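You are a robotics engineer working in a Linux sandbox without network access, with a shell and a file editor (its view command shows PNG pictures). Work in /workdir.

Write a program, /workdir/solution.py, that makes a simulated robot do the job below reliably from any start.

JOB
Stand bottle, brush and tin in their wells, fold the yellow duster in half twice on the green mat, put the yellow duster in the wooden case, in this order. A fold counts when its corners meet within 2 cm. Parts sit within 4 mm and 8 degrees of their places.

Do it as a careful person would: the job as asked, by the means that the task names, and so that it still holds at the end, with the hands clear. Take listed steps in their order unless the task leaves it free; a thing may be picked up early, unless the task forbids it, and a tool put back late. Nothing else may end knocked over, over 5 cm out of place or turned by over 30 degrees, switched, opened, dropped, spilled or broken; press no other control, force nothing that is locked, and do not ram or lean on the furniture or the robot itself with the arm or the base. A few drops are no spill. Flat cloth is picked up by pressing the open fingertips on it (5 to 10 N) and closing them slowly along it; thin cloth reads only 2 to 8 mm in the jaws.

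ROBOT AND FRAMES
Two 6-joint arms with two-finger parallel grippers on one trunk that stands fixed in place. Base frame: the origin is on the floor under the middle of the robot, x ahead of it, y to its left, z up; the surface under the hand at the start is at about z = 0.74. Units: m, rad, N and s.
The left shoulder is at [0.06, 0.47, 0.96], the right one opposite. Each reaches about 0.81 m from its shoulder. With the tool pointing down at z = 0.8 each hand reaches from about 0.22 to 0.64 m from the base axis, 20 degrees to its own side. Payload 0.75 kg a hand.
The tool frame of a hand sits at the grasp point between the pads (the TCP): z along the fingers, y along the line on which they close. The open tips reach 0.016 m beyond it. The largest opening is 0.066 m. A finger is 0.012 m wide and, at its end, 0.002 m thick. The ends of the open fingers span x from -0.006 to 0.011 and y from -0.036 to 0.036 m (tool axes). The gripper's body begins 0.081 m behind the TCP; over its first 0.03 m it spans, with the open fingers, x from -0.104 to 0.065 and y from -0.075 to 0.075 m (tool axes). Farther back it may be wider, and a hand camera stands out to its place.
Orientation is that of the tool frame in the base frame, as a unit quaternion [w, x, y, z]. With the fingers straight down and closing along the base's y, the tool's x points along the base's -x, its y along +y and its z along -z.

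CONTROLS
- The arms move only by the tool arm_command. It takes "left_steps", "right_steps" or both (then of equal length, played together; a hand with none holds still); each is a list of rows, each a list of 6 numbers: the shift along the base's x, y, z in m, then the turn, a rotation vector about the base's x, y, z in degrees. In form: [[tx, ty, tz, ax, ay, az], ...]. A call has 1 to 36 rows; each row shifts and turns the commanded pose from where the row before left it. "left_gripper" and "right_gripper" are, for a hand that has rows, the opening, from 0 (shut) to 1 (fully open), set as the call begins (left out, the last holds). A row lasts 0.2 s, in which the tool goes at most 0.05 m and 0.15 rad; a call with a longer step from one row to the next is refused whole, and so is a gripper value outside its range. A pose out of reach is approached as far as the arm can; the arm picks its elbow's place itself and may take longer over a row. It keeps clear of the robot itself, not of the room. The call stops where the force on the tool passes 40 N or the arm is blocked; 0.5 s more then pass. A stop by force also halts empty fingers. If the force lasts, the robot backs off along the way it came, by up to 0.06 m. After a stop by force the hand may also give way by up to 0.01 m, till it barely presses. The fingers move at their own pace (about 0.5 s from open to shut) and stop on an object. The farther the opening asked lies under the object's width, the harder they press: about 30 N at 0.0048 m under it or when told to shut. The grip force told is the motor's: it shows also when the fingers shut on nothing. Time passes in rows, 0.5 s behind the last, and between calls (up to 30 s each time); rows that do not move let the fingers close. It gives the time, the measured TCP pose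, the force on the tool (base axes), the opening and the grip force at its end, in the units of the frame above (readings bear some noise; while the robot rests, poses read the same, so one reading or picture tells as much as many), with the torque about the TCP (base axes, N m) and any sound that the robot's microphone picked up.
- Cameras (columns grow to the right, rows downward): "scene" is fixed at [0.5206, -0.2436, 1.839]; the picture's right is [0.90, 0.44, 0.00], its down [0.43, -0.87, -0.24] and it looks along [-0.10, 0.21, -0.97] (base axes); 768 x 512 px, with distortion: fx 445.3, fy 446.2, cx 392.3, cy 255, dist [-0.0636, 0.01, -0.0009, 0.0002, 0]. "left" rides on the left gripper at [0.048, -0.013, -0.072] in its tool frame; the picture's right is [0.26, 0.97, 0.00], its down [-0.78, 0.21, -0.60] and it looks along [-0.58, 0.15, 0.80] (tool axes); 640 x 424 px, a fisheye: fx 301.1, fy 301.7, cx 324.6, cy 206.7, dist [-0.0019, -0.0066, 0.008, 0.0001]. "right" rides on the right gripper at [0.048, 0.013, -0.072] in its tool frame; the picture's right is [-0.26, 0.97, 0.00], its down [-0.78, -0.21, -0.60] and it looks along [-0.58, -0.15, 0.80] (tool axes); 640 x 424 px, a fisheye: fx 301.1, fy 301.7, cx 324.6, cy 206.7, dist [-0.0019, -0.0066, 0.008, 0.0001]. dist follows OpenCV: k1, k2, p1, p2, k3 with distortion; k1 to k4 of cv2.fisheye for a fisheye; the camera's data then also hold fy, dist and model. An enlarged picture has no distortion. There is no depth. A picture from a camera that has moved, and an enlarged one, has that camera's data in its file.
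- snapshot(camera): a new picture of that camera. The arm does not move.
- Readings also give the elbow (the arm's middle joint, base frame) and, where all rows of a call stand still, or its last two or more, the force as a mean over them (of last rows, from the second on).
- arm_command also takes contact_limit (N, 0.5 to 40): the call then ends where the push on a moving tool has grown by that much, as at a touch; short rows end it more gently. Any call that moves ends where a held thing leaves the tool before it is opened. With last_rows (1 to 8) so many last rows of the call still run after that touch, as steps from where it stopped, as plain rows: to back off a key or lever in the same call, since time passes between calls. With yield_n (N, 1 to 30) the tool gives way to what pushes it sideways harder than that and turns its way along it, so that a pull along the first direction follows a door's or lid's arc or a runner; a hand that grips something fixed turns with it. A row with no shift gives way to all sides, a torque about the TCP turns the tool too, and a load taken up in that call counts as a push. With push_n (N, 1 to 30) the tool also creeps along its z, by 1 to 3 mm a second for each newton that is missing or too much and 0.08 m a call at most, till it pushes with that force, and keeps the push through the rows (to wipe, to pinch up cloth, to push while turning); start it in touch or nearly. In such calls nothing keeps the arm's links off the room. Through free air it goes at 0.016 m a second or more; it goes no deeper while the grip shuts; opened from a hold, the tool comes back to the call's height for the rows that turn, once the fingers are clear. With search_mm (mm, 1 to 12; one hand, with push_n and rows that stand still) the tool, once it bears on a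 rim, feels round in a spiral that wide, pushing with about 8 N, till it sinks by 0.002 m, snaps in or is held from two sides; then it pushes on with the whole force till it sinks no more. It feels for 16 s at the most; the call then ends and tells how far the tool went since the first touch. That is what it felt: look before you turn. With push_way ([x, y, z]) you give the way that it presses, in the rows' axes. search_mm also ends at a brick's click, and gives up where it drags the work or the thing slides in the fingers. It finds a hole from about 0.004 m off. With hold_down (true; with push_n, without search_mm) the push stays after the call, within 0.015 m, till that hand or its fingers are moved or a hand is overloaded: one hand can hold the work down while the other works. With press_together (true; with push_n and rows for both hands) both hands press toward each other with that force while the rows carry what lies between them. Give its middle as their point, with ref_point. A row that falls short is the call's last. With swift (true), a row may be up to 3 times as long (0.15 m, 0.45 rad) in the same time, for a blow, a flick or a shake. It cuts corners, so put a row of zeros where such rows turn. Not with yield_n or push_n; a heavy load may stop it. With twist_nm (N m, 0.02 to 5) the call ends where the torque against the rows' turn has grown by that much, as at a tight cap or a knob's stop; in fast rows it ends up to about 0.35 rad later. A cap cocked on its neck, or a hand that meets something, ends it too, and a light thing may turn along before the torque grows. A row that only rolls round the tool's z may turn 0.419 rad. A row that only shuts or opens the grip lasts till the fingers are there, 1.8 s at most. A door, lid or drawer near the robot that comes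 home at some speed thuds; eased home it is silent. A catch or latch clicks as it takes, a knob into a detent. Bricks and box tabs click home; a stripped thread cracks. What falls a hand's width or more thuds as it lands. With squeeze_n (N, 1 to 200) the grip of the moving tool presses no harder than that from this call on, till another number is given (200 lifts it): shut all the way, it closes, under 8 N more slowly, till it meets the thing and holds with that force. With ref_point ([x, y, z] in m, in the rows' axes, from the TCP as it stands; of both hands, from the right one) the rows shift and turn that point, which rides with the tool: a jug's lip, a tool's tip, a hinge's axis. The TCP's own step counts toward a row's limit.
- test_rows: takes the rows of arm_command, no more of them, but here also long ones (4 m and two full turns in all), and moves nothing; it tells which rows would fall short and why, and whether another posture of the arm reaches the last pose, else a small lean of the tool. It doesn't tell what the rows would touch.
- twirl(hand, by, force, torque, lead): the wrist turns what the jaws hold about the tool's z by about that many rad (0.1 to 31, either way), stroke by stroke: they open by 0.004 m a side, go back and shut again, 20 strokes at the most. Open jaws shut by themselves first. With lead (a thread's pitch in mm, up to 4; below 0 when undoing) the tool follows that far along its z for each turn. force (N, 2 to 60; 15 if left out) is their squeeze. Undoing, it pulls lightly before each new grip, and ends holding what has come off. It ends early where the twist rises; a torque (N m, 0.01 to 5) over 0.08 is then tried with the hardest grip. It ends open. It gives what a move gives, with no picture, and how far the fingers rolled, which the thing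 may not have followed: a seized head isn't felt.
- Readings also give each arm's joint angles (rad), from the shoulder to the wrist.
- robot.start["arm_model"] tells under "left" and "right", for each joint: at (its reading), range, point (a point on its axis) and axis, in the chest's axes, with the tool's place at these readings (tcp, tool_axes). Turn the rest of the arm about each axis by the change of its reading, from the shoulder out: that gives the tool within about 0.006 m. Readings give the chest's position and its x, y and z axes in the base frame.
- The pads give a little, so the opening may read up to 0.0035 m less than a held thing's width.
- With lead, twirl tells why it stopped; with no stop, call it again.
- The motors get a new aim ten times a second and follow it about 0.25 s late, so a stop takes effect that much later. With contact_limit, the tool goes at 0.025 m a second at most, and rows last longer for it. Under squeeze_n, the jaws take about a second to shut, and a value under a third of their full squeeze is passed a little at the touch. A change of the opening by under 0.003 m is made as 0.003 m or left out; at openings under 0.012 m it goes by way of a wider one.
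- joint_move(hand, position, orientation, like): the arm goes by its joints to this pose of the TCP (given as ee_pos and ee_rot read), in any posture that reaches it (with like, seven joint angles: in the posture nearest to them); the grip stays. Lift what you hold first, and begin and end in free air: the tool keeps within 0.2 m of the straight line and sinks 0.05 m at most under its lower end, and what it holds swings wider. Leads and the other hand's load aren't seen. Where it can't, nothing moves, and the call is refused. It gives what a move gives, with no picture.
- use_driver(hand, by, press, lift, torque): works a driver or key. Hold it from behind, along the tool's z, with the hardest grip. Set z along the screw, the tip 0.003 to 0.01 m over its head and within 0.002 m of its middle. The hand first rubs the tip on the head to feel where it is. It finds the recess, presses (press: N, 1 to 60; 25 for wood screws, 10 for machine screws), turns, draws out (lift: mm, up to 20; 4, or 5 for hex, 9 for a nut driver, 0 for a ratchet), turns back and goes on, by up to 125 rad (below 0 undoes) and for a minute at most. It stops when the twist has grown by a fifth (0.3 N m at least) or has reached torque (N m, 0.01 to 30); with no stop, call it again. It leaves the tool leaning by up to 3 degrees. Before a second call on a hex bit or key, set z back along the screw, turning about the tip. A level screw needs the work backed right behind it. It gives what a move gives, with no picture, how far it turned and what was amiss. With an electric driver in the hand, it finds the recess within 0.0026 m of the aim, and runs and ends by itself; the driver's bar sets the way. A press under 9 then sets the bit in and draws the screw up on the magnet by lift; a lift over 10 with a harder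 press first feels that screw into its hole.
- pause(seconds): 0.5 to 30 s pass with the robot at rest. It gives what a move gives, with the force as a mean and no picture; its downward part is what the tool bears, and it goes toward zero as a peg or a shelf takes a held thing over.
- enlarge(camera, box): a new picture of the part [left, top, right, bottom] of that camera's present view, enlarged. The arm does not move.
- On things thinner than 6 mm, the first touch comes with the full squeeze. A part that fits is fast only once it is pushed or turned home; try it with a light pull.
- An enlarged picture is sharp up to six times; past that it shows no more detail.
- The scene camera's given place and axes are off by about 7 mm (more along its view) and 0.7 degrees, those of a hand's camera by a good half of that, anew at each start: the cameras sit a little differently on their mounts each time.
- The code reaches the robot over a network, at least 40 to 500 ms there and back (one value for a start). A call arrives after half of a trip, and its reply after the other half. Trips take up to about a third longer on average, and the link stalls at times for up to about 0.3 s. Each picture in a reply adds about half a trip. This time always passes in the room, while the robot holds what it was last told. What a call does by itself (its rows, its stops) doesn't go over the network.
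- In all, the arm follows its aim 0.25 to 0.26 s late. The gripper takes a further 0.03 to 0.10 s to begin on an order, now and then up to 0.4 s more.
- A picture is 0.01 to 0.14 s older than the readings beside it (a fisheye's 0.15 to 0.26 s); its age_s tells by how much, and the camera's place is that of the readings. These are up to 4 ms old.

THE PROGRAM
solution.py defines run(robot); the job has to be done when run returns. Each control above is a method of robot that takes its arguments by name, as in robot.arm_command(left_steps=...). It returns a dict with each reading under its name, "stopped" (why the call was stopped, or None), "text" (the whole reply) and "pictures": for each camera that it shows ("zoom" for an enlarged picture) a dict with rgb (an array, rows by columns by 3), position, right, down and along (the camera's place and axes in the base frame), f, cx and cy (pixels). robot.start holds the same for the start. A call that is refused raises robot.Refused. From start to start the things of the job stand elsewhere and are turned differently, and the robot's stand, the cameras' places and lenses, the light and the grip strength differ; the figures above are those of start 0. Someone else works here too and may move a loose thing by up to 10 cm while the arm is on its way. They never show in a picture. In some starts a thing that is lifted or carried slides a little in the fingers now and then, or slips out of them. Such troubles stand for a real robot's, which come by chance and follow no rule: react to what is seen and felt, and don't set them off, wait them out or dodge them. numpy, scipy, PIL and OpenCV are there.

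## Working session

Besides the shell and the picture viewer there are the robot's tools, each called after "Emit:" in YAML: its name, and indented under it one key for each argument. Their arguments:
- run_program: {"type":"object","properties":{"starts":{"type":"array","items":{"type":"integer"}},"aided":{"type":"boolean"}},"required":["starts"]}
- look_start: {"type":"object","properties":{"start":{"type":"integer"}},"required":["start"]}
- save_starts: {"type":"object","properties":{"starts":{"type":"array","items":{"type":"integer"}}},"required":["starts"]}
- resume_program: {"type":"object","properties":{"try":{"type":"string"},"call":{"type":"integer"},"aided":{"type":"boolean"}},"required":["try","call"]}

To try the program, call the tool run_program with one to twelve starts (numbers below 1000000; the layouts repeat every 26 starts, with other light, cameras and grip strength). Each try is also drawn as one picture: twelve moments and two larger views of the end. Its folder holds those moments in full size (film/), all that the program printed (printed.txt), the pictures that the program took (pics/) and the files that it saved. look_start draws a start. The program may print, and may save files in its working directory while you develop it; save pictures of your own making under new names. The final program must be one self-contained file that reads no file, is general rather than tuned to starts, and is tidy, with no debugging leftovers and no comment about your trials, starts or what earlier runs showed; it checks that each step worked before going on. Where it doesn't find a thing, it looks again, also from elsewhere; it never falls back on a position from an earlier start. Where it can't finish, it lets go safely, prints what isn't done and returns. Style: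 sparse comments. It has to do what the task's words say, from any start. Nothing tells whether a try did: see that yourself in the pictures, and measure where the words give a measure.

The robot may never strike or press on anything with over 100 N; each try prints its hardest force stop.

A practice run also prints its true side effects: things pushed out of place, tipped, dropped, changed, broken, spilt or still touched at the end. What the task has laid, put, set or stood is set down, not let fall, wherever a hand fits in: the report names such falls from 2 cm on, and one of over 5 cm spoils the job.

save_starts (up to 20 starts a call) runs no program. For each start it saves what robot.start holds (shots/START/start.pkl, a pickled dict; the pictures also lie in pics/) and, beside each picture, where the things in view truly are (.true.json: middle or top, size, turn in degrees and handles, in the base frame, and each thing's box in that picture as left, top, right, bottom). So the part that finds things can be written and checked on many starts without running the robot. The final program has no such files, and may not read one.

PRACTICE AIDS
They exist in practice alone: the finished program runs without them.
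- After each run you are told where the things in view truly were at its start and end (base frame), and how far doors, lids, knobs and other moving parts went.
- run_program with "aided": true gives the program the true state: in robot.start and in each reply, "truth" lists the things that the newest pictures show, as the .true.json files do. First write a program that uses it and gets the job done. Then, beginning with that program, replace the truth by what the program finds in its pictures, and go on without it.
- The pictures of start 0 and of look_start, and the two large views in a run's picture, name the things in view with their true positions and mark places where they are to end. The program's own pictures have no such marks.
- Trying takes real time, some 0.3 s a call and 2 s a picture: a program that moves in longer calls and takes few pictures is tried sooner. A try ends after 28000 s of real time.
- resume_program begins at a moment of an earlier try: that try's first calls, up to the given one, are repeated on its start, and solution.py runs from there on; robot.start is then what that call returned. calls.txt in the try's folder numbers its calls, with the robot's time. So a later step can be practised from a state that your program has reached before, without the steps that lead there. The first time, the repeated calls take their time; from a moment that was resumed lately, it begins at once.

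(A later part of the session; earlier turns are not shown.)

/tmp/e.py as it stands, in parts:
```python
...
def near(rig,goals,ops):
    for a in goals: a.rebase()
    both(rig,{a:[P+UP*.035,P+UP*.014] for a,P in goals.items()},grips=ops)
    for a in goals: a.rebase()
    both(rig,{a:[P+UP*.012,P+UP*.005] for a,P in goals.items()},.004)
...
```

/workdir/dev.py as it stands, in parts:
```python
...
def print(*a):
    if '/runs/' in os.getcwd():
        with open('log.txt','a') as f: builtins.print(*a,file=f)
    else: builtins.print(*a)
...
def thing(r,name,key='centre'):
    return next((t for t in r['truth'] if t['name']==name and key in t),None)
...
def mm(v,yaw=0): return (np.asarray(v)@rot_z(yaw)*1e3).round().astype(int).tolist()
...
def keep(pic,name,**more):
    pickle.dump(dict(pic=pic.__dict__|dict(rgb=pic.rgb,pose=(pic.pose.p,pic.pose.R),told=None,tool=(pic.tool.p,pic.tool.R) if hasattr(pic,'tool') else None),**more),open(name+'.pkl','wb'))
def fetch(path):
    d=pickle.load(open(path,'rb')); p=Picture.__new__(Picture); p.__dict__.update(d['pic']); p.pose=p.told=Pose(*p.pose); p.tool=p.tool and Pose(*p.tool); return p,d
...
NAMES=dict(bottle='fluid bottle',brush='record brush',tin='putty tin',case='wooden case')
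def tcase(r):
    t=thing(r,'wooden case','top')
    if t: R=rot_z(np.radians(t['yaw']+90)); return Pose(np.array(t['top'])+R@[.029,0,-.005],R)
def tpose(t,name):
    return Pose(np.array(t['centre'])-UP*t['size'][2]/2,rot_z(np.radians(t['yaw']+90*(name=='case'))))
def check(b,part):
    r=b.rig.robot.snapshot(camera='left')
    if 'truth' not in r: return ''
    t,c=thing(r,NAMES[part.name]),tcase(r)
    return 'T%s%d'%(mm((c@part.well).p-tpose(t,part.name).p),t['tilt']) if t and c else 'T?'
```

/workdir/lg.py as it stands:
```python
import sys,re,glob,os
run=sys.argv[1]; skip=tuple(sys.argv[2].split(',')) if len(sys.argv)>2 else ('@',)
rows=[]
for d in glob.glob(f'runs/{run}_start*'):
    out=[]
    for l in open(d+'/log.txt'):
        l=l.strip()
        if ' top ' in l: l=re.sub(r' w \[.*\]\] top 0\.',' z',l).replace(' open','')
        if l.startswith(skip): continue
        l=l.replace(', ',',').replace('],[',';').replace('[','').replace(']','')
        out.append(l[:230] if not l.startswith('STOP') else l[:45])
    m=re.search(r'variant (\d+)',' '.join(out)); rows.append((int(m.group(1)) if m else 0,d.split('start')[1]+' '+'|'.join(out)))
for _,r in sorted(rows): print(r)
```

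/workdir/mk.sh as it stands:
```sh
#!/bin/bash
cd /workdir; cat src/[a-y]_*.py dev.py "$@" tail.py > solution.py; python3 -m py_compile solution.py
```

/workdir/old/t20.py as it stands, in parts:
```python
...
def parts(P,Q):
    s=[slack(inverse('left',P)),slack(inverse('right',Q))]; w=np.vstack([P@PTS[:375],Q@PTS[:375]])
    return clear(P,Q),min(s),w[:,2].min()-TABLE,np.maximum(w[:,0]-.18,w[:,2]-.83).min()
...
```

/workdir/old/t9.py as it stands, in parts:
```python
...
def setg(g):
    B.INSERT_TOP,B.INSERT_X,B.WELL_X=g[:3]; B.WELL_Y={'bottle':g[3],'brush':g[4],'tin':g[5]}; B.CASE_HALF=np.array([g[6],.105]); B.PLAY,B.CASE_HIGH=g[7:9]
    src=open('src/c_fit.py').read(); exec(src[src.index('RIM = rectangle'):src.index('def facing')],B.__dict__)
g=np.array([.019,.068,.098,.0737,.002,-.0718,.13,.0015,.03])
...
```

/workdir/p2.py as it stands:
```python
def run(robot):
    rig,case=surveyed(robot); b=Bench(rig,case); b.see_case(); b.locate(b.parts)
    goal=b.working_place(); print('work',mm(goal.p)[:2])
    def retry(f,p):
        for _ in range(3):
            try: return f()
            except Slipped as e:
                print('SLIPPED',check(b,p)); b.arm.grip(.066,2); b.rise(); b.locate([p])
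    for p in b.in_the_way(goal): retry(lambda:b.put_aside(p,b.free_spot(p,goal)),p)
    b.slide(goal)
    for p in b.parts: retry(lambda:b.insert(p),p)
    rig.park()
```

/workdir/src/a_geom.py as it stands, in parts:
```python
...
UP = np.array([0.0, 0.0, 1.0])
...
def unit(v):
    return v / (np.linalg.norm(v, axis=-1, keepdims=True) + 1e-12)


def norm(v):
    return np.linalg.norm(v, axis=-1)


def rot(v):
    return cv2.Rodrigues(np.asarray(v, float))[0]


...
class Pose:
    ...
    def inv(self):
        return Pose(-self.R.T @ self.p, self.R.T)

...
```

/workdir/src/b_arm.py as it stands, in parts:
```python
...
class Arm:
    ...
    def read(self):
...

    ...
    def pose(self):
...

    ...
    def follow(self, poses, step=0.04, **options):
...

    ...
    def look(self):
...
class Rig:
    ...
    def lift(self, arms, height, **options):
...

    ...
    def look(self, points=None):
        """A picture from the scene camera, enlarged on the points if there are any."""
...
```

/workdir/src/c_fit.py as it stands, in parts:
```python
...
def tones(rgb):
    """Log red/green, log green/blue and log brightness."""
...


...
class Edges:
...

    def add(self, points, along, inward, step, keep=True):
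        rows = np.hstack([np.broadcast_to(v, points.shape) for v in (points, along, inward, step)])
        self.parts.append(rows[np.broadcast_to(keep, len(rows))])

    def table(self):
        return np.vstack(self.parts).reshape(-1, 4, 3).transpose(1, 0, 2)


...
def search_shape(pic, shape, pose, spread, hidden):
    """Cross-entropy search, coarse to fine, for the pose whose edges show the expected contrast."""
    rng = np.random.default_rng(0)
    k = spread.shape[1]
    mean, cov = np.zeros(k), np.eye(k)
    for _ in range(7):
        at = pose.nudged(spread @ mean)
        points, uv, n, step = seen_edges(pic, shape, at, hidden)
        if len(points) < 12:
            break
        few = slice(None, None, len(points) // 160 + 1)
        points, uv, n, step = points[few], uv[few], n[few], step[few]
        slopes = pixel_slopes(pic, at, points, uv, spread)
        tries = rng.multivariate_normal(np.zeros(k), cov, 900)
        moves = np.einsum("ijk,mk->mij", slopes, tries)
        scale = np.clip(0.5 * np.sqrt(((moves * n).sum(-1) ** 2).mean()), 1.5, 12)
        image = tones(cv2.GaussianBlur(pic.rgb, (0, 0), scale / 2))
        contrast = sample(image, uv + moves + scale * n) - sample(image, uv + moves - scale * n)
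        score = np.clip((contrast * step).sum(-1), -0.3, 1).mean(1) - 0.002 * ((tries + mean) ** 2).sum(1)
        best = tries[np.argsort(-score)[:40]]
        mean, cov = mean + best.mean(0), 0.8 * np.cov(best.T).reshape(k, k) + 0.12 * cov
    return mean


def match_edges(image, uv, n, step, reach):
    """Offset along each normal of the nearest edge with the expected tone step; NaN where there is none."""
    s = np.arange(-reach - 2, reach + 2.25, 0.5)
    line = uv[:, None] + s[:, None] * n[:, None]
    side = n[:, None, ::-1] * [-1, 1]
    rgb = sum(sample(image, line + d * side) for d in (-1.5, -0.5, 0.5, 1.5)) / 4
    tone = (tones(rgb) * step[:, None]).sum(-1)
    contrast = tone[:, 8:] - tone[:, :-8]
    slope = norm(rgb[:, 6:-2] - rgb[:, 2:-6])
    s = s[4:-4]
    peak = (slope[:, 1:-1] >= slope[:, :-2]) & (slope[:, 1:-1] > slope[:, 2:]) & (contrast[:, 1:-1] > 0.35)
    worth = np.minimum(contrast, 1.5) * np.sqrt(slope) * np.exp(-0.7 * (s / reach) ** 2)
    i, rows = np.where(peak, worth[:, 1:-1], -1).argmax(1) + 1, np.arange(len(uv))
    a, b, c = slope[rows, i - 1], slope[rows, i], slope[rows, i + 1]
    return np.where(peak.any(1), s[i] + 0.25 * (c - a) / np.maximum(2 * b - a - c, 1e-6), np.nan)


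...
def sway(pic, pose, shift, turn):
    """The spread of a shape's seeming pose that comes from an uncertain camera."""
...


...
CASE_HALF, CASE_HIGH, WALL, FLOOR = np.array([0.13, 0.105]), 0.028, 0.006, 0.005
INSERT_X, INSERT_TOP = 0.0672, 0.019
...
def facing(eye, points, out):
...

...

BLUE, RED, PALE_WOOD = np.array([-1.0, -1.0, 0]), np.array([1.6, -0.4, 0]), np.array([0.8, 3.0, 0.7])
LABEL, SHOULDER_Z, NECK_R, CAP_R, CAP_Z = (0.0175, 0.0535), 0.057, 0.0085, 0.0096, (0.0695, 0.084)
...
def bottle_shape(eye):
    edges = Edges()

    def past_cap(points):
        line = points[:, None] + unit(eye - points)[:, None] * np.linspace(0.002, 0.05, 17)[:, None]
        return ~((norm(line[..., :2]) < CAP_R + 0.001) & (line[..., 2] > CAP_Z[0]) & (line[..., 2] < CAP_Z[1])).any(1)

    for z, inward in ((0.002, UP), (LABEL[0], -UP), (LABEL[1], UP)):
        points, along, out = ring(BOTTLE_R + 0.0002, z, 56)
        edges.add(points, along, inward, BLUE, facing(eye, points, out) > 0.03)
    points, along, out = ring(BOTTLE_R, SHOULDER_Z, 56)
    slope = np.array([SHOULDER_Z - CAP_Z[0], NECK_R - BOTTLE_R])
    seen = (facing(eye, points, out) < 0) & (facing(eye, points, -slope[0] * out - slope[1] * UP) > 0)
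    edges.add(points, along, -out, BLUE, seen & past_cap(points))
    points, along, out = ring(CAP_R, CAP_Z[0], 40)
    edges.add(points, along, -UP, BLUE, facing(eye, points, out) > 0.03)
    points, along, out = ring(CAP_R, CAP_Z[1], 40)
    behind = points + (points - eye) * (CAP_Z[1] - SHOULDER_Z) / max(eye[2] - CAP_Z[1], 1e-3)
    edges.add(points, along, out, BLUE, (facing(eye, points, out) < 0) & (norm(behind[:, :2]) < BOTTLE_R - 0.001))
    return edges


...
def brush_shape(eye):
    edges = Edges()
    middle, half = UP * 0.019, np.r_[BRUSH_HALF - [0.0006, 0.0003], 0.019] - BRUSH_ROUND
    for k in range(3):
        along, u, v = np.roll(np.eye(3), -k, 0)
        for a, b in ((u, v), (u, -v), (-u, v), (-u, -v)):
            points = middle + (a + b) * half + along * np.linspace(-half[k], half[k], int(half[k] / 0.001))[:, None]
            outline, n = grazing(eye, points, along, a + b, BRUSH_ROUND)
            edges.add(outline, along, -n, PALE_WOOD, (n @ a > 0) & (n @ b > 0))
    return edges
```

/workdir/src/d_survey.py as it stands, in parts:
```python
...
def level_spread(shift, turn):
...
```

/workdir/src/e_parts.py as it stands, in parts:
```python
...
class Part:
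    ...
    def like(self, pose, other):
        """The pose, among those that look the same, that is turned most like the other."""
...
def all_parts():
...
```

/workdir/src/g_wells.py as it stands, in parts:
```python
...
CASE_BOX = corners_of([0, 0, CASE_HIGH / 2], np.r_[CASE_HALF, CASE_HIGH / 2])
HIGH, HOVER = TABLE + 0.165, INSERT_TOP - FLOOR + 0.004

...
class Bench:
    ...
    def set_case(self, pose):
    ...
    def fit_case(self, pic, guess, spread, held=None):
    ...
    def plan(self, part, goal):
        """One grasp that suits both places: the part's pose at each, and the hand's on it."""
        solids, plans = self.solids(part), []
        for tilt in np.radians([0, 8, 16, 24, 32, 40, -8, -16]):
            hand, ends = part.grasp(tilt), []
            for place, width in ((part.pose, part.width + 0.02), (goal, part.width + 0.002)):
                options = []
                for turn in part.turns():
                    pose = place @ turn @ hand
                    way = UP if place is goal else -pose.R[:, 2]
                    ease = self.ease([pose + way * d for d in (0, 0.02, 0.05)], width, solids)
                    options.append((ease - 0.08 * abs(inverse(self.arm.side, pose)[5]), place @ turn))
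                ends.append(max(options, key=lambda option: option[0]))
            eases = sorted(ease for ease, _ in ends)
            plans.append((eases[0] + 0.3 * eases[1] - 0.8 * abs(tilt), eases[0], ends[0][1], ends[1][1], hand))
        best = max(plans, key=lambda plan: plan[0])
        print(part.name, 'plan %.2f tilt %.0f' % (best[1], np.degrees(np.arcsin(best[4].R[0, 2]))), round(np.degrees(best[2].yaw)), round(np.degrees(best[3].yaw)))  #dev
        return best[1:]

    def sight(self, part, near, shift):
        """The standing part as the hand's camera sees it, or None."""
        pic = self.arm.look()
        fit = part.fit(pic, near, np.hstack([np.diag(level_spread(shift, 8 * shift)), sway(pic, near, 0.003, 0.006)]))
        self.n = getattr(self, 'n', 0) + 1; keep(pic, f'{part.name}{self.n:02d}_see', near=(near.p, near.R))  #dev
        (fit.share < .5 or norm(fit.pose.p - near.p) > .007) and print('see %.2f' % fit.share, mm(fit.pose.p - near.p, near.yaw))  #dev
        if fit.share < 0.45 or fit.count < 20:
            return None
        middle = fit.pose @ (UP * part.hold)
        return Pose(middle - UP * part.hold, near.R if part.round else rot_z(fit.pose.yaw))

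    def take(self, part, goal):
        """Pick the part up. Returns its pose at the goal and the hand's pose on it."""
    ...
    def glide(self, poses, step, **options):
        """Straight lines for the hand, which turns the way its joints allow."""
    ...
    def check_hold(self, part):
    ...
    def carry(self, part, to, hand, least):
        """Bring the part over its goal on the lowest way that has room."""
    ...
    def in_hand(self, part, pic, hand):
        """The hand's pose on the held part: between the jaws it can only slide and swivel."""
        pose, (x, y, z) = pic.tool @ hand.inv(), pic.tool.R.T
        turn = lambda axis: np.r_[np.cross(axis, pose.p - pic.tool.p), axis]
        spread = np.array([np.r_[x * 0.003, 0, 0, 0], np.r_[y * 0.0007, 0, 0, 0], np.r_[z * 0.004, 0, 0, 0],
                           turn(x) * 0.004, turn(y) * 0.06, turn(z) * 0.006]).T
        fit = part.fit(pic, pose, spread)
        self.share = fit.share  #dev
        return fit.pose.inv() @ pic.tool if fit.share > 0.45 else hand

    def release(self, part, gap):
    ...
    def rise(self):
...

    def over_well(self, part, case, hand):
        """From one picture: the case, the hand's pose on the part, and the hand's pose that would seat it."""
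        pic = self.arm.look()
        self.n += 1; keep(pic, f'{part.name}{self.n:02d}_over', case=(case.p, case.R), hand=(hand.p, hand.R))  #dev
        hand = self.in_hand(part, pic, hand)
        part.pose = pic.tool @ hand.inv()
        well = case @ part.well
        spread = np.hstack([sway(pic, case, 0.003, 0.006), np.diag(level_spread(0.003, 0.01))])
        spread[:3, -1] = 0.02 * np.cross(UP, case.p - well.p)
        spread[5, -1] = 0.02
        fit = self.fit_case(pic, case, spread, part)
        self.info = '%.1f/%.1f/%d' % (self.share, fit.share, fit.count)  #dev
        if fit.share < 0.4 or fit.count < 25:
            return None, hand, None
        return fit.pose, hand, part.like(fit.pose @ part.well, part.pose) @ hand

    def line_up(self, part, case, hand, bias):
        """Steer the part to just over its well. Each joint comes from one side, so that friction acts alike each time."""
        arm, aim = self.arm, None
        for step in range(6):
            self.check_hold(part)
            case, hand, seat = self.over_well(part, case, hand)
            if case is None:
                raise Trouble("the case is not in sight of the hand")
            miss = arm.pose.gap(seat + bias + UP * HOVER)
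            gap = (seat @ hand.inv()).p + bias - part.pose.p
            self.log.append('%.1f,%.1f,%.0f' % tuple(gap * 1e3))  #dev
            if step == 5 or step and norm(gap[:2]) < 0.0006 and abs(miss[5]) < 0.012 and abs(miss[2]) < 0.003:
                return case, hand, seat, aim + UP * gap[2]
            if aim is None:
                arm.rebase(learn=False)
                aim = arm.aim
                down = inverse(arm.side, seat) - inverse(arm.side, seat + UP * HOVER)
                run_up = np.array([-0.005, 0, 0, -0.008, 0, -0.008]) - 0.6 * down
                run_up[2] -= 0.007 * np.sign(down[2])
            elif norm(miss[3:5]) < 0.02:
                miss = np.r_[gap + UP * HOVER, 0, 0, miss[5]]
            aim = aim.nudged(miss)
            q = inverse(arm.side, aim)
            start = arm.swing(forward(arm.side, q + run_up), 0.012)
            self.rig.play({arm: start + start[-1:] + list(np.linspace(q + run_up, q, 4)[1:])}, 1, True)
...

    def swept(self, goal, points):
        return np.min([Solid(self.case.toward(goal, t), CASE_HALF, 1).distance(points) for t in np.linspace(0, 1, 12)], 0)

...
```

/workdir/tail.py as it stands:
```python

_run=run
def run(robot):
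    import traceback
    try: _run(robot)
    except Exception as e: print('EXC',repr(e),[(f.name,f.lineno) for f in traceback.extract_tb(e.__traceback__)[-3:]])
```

View /workdir/v/a.png

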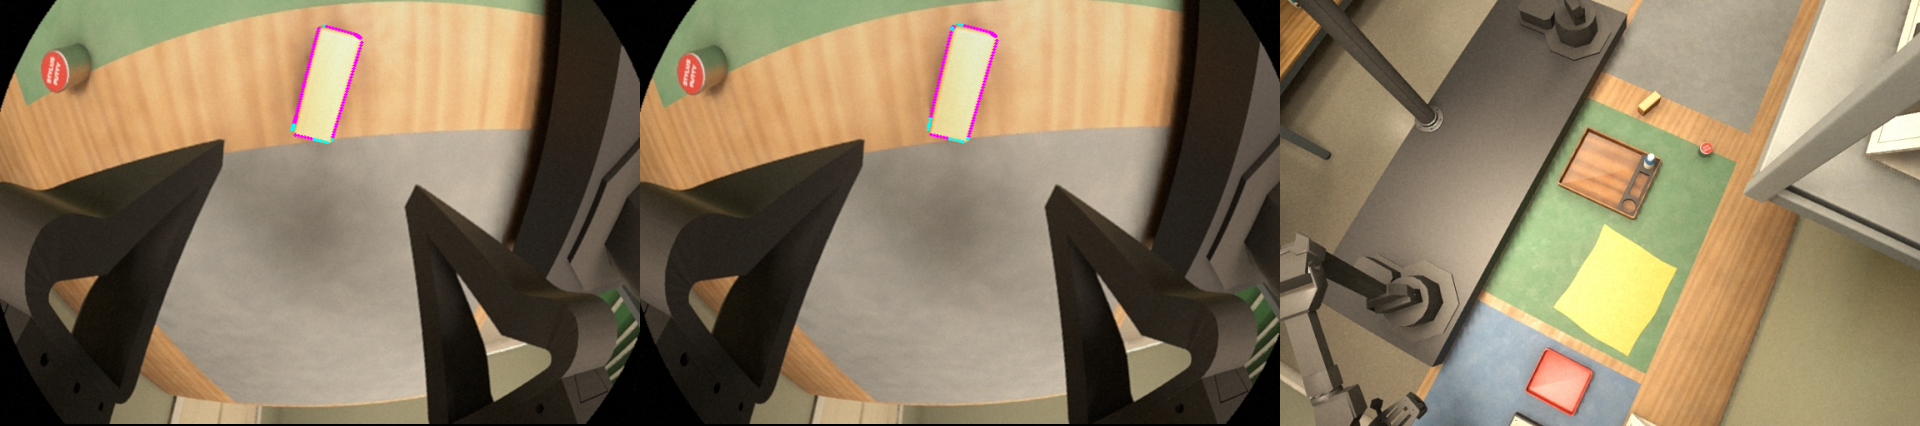

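```bash
cd /workdir; python3 - <<'E'
s=open('src/c_fit.py').read()
s=s.replace('''    def add(self, points, along, inward, step, keep=True):
        rows = np.hstack([np.broadcast_to(v, points.shape) for v in (points, along, inward, step)])
        self.parts.append(rows[np.broadcast_to(keep, len(rows))])

    def table(self):
        return np.vstack(self.parts).reshape(-1, 4, 3).transpose(1, 0, 2)
''','''    def add(self, points, along, inward, step, keep=True, either=0):
        rows = np.hstack([np.broadcast_to(v, points.shape) for v in (points, along, inward, step, either)])
        self.parts.append(rows[np.broadcast_to(keep, len(rows))])

    def table(self):
        return np.split(np.vstack(self.parts), [3, 6, 9], 1)


def strength(change, step):
    """A change of tone, weighed by the step expected and by the weights for a step either way."""
    return (change * step[..., :3]).sum(-1) + norm(change * step[..., 3:])
''')
s=s.replace("score = np.clip((contrast * step).sum(-1), -0.3, 1)","score = np.clip(strength(contrast, step), -0.3, 1)")
s=s.replace('''    tone = (tones(rgb) * step[:, None]).sum(-1)
    contrast = tone[:, 8:] - tone[:, :-8]
''','''    tone = tones(rgb)
    contrast = strength(tone[:, 8:] - tone[:, :-8], step[:, None])
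''')
s=s.replace("edges.add(outline, along, -n, PALE_WOOD, (n @ a > 0) & (n @ b > 0))","edges.add(outline, along, -n, PALE_WOOD, (n @ a > 0) & (n @ b > 0), ANY_STEP)")
s=s.replace("BLUE, RED, PALE_WOOD = np.array([-1.0, -1.0, 0]), np.array([1.6, -0.4, 0]), np.array([0.8, 3.0, 0.7])",
"BLUE, RED = np.array([-1.0, -1.0, 0]), np.array([1.6, -0.4, 0])\nPALE_WOOD, ANY_STEP = np.array([0, 1.0, 0.4]), np.array([2.0, 2.0, 1.2])")
s=s.replace("edges.add(points, along, inward, BLUE, facing(eye, points, out) > 0.03)","edges.add(points, along, inward, BLUE, facing(eye, points, out) > 0.12)")
open('src/c_fit.py','w').write(s)
E
cat > t14.py <<'E'
exec(open('base.py').read())
def score(f):
    p,d=fetch(f); part=next(x for x in all_parts() if x.name in os.path.basename(f)); near=Pose(*d['near'])
    fit=part.fit(p,near,np.hstack([np.diag(level_spread(.007,.056)),sway(p,near,.003,.006)]))
    return '%d:%d'%(fit.share*100,norm((fit.pose@(UP*.038)-near@(UP*.038))[:2])*1e3)
fs=sorted(glob.glob('runs/04[126]_start*/brush*_see.pkl'))
for a,b in (((.8,3,.7),(0,0,0)),((0,1,.4),(2,2,1.2)),((0,1,.5),(3,2.5,1.5)),((0,0,0),(3,3,2))):
    PALE_WOOD[:]=a; ANY_STEP[:]=b; print(' '.join(score(f) for f in fs))
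print(' '.join(score(f) for f in sorted(glob.glob('runs/04[126]_start*/bottle*_see.pkl'))))
E
python3 t14.py
```

```text
88:3 0:0 96:2 95:1 89:0 63:1 80:1 73:0 97:2 88:0 83:0 56:2 90:0 90:0 89:3 11:11 94:3 90:1 97:0 51:2 84:2 74:0 96:0 86:1 79:0 56:2 0:0 7:26 0:0 10:28 0:0 95:0 88:1 81:0
91:3 0:0 100:2 91:1 92:1 97:2 83:1 94:1 100:2 91:0 92:0 91:2 99:0 95:0 91:3 11:11 95:3 91:0 95:1 97:0 83:1 89:1 100:0 88:1 90:1 81:2 5:15 85:1 82:1 93:1 80:1 99:0 89:1 91:1
91:3 10:58 100:2 92:1 92:1 99:2 83:1 94:1 100:2 91:0 92:0 91:2 91:1 94:0 91:3 11:11 95:3 91:0 93:1 100:0 84:1 89:1 100:0 89:1 91:1 82:2 7:15 85:1 84:1 96:1 84:1 99:0 91:1 90:1
91:3 20:58 100:2 91:1 94:1 99:2 83:1 96:1 100:2 91:0 92:0 91:2 99:0 93:0 91:3 11:11 95:3 91:0 93:1 100:0 83:1 89:1 100:0 88:1 91:1 81:2 7:15 85:1 84:1 96:1 84:1 99:0 90:1 90:1
54:2 75:0 82:0 59:2 71:0 80:0 52:1 59:0 100:0 87:1 87:0 73:0 60:2 73:0 83:0 58:3 62:0 76:0 47:0 53:1 100:0 86:1 87:1 70:0 55:2 74:0 85:0 54:3 54:3 53:3 60:3 50:3 86:1 87:0 77:0
```

```bash
cd /workdir; python3 - <<'E'
s=open('src/g_wells.py').read()
a=s.index('    def over_well(self'); b=s.index('    def swept(self')
s=s[:a]+'''    def over_well(self, part, case, hand):
        """From one picture: the case, the hand's pose on the part, and the part's pose in its well."""
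        self.check_hold(part)
        pic = self.arm.look()
        self.n += 1; keep(pic, f'{part.name}{self.n:02d}_over', case=(case.p, case.R), hand=(hand.p, hand.R))  #dev
        hand = self.in_hand(part, pic, hand)
        part.pose = pic.tool @ hand.inv()
        well = case @ part.well
        spread = np.hstack([sway(pic, case, 0.003, 0.006), np.diag(level_spread(0.003, 0.01))])
        spread[:3, -1] = 0.02 * np.cross(UP, case.p - well.p)
        spread[5, -1] = 0.02
        fit = self.fit_case(pic, case, spread, part)
        self.info = '%.1f/%.1f/%d' % (self.share, fit.share, fit.count)  #dev
        case = fit.pose if fit.share > 0.4 and fit.count > 25 else case
        return case, hand, part.like(case @ part.well, part.pose)

    def corner_first(self, part, seat):
        """The part's way in: tilted, its low corner is led to the wall of the well before it is set upright."""
        way = self.case.R @ unit(np.array([-1.0, -1.0, 0]))
        route = []
        for tilt, shift, depth in ((0.19, -0.004, -0.004), (0.19, -0.004, 0.0005), (0.19, -0.004, 0.004),
                                   (0.19, 0.0045, 0.005), (0.08, 0.004, 0.007), (0, 0.002, 0.009), (0, 0, 0.015)):
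            R = rot(np.cross(UP, way) * tilt) @ seat.R
            low = (part.points @ R.T)[:, 2].min()
            route.append(Pose(seat.p + way * shift + UP * (INSERT_TOP - FLOOR - depth - low), R))
        return route

    def insert(self, part):
        arm = self.arm
        to, hand = self.take(part, self.case @ part.well)
        self.carry(part, to, hand, 0.04)
        case, hand, seat = self.over_well(part, self.case, hand)
        for _ in range(4):
            for _ in range(3):
                self.glide([seat @ hand + UP * HOVER], 0.01, holding=True, rest=1)
                case, hand, seat = self.over_well(part, case, hand)
                if norm(seat.p + UP * HOVER - part.pose.p) < 0.005:
                    break
            t0 = self.info, mm(seat.p - part.pose.p), check(self, part)  #dev
            arm.follow([pose @ hand for pose in self.corner_first(part, seat)], 0.003, holding=True, rest=1)
            case, hand, seat = self.over_well(part, case, hand)
            miss = seat.inv() @ part.pose
            print(*t0, 'then', self.info, mm(miss.p), '%.0f' % np.degrees(miss.lean), check(self, part))  #dev
            if miss.p[2] < 0.0045 and miss.lean < 0.09:
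                break
            self.rig.lift([arm], 0.03, holding=True)
        self.release(part, 0.005)
        part.seated = True
        self.set_case(self.case)
        print('IN', check(self, part))  #dev
        self.rise()

'''+s[b:]
s=s.replace("turn(y) * 0.06","turn(y) * 0.1").replace("if fit.share < 0.45 or fit.count < 20:","if fit.share < 0.38 or fit.count < 20:")
s=s.replace("INSERT_TOP - FLOOR + 0.004","INSERT_TOP - FLOOR + 0.006")
open('src/g_wells.py','w').write(s)
s=open('dev.py').read()
s=s.replace("return 'T%s%d'%","return 'T%s/%d'%"); open('dev.py','w').write(s)
E
./mk.sh p2.py
```

```text
(no output)
```

Emit:
run_program:
  starts: [0,8,24]
  aided: true

```text
start 0: the program ran to its end; ended at 148 s after 93 calls; force stops 0; side effects: none; picture: runs/047_start0/film.png
truly, at the start (base frame, m): fluid bottle middle [0.514, 0.292, 0.782], turned -84.0 degrees; record brush middle [0.303, 0.301, 0.759], turned 68.0 degrees; putty tin middle [0.591, 0.306, 0.757], turned -131.0 degrees; yellow duster middle [0.525, -0.204, 0.74], its own corners [[0.407, -0.043, 0.741], [0.382, -0.331, 0.741], [0.634, -0.359, 0.741], [0.659, -0.071, 0.743]], 100% lying open; green mat top [0.435, -0.03, 0.74], turned 90.0 degrees; wooden case top [0.496, 0.11, 0.745], turned -90.0 degrees; wooden case middle [0.525, 0.11, 0.755], turned -90.0 degrees
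truly, at the end (base frame, m): fluid bottle middle [0.448, 0.182, 0.787], turned -114.0 degrees; record brush middle [0.45, 0.111, 0.764], turned 90.0 degrees; putty tin middle [0.45, 0.036, 0.762], turned -160.0 degrees; yellow duster middle [0.525, -0.204, 0.74], its own corners [[0.407, -0.043, 0.741], [0.382, -0.331, 0.741], [0.634, -0.359, 0.741], [0.659, -0.071, 0.743]], 100% lying open; green mat top [0.435, -0.03, 0.74], turned 90.0 degrees; wooden case top [0.322, 0.108, 0.745], turned -89.0 degrees; switch spacer middle [0.475, -0.668, 0.807], turned -90.0 degrees; switch spacer middle [0.475, -0.732, 0.807], turned -90.0 degrees; green wafer middle [0.475, -0.7, 0.795], turned -90.0 degrees; switch spacer middle [0.475, -0.668, 0.783], turned -90.0 degrees; selector base middle [0.475, -0.7, 0.8], turned -90.0 degrees; scrap tray middle [0.49, -0.5, 0.752], turned -90.0 degrees; new wafer middle [0.45, -0.895, 0.765], turned -90.0 degrees

start 8: the program ran to its end; ended at 121 s after 89 calls; force stops 0; side effects: none; picture: runs/047_start8/film.png
truly, at the start (base frame, m): fluid bottle middle [0.702, 0.256, 0.782], turned 22.0 degrees; record brush middle [0.578, 0.409, 0.759], turned -168.0 degrees; putty tin middle [0.467, 0.426, 0.757], turned 88.0 degrees; yellow duster middle [0.501, -0.119, 0.74], its own corners [[0.337, -0.006, 0.741], [0.408, -0.287, 0.741], [0.655, -0.23, 0.741], [0.584, 0.051, 0.743]], 100% lying open; green mat top [0.435, 0.07, 0.74], turned 90.0 degrees; wooden case top [0.496, 0.21, 0.745], turned -90.0 degrees; wooden case middle [0.525, 0.21, 0.755], turned -90.0 degrees
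truly, at the end (base frame, m): fluid bottle middle [0.583, 0.315, 0.787], turned -5.0 degrees; record brush middle [0.58, 0.244, 0.764], turned 87.0 degrees; putty tin middle [0.579, 0.168, 0.762], turned 132.0 degrees; yellow duster middle [0.501, -0.119, 0.74], its own corners [[0.337, -0.006, 0.741], [0.408, -0.287, 0.741], [0.655, -0.23, 0.741], [0.584, 0.051, 0.743]], 100% lying open; green mat top [0.435, 0.07, 0.74], turned 90.0 degrees; wooden case top [0.453, 0.247, 0.745], turned -92.0 degrees; switch spacer middle [0.475, -0.632, 0.807], turned -90.0 degrees; green wafer middle [0.475, -0.6, 0.795], turned -90.0 degrees; switch spacer middle [0.475, -0.632, 0.783], turned -90.0 degrees; selector base middle [0.475, -0.6, 0.8], turned -90.0 degrees; new wafer middle [0.45, -0.795, 0.765], turned -90.0 degrees; scale plate middle [0.545, -0.795, 0.764], turned -90.0 degrees; parking board middle [0.55, -0.795, 0.751], turned -90.0 degrees; scrap tray middle [0.49, -0.4, 0.752], turned -90.0 degrees

start 24: the program ran to its end; ended at 242 s after 149 calls; force stops 0; side effects: none; picture: runs/047_start24/film.png
truly, at the start (base frame, m): fluid bottle middle [0.459, 0.168, 0.782], turned -23.0 degrees; record brush middle [0.287, 0.098, 0.759], turned 39.0 degrees; putty tin middle [0.569, 0.225, 0.757], turned 11.0 degrees; yellow duster middle [0.531, -0.314, 0.74], its own corners [[0.424, -0.145, 0.741], [0.379, -0.431, 0.741], [0.629, -0.476, 0.741], [0.674, -0.19, 0.743]], 100% lying open; green mat top [0.435, -0.13, 0.74], turned 90.0 degrees; wooden case top [0.496, 0.01, 0.745], turned -90.0 degrees; wooden case middle [0.525, 0.01, 0.755], turned -90.0 degrees
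truly, at the end (base frame, m): fluid bottle middle [0.447, 0.183, 0.787], turned 52.0 degrees; record brush middle [0.448, 0.11, 0.764], turned -91.0 degrees; putty tin middle [0.446, 0.037, 0.762], turned -141.0 degrees; yellow duster middle [0.531, -0.314, 0.74], its own corners [[0.424, -0.145, 0.741], [0.379, -0.431, 0.741], [0.629, -0.476, 0.741], [0.674, -0.19, 0.743]], 100% lying open; green mat top [0.435, -0.13, 0.74], turned 90.0 degrees; wooden case top [0.32, 0.111, 0.745], turned -91.0 degrees; switch spacer middle [0.475, -0.768, 0.807], turned -90.0 degrees; switch spacer middle [0.475, -0.768, 0.783], turned -90.0 degrees; green wafer middle [0.475, -0.8, 0.795], turned -90.0 degrees; switch spacer middle [0.475, -0.832, 0.807], turned -90.0 degrees; scrap tray middle [0.49, -0.6, 0.752], turned -90.0 degrees; selector base middle [0.475, -0.8, 0.8], turned -90.0 degrees
```

```bash
cd /workdir; python3 lg.py 047 case,work,wall,carried,shut
```

```text
0 found brush None None|found brush (0.3,0.25) 313,295|bottle plan 1.19 tilt 0 -15 -45|0.9/0.9/74 0,0,-20 T-2,0,-19/0 then 0.6/0.7/58 1,-2,0 0 T-1,2,0/0|IN T-1,2,0/0|brush plan 0.78 tilt 0 -113 -90|0.9/1.0/96 1,-2,-18 T0,-2,-18/1 then 0.9/0.9/136 0,1,0 0 T-2,0,0/1|IN T-2,1,0/0|tin plan 0.31 tilt 8 -15 -45|0.8/1.0/102 0,-1,-18 T-2,1,-17/1 then 0.9/0.9/95 -1,0,0 0 T-1,2,0/1|IN T-1,3,0/0
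24 bottle plan 1.49 tilt 0 -30 -15|brush plan 1.38 tilt 0 -140 0|see 0.17 -1,-5,-1|brush plan 1.38 tilt 0 39 0|bottle plan 1.41 tilt -16 -15 45|0.4/1.0/215 -2,2,-21 T-2,0,-22/0 then 0.9/1.0/207 -2,1,-1 1 T0,-1,0/1|IN T0,-1,0/0|brush plan 0.78 tilt 0 0 -90|0.8/1.0/69 -3,2,-23 T-5,2,-20/1 then 0.9/0.9/101 2,4,14 1 T-4,1,-14/2|0.8/1.0/58 -2,-1,-24 T-2,-1,-22/2 then 1.0/1.0/63 2,3,17 1 T-4,1,-14/2|0.9/0.9/89 -1,-2,-16 T-1,-2,-17/2 then 0.9/0.9/105 1,1,3 0 T-2,1,-3/2|IN T-2,1,0/0|tin plan 0.51 tilt 0 105 -45|0.9/1.0/119 -3,2,-18 T-3,1,-18/1 then 1.0/1.0/77 0,0,-1 0 T-1,0,0/1|IN T-1,0,0/0
8 bottle plan 1.24 tilt 32 -15 -46|0.8/0.9/168 2,0,-19 T1,-1,-19/1 then 0.6/1.0/103 1,1,0 1 T-2,-1,-1/2|IN T-2,0,0/0|brush plan 0.75 tilt 0 12 -91|1.0/1.0/98 1,0,-21 T0,1,-21/1 then 1.0/0.9/121 0,2,2 0 T-2,1,-2/1|IN T-2,2,0/0|tin plan 0.39 tilt 0 0 44|1.0/1.0/72 -1,1,-21 T0,1,-14/1 then 0.9/0.9/66 0,-3,2 1 T-4,3,-3/1|IN T-3,3,0/0
```

```bash
cd /workdir; python3 - <<'E'
s=open('src/g_wells.py').read()
a=s.index('        for tilt, shift, depth in (('); b=s.index('            R = rot(np.cross(UP, way) * tilt)')
s=s[:a]+'''        for tilt, shift, depth in np.array([(220, -4, -4), (220, -4, 1), (220, -4, 6), (220, 1, 8), (220, 3.5, 9),
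                                            (90, 3, 10), (0, 1, 12), (0, 0, 16)]) / 1e3:
'''+s[b:]
s=s.replace("""            t0 = self.info, mm(seat.p - part.pose.p), check(self, part)  #dev""","""            t0 = mm(seat.p - part.pose.p),  #dev""")
s=s.replace("""print(*t0, 'then', self.info, mm(miss.p), '%.0f' % np.degrees(miss.lean), check(self, part))  #dev""","""print(*t0, '>', mm(miss.p), '%.0f' % np.degrees(miss.lean))  #dev""")
s=s.replace("""        print('IN', check(self, part))  #dev\n""","")
s=s.replace("""print(part.name, 'plan %.2f tilt %.0f' % (best[1], np.degrees(np.arcsin(best[4].R[0, 2]))), round(np.degrees(best[2].yaw)), round(np.degrees(best[3].yaw)))""","""print(part.name, '%.1f/%.0f' % (best[1], np.degrees(np.arcsin(best[4].R[0, 2]))))""")
open('src/g_wells.py','w').write(s)
s=open('p2.py').read()
s+="\n    r=robot.snapshot(camera='scene'); c=tcase(r); print('END',[(mm((c@p.well).p-tpose(t,p.name).p)[2],t['tilt']) for p in b.parts for t in [thing(r,NAMES[p.name])] if t and c])\n"
open('p2.py','w').write(s)
E
./mk.sh p2.py
```

```text
(no output)
```

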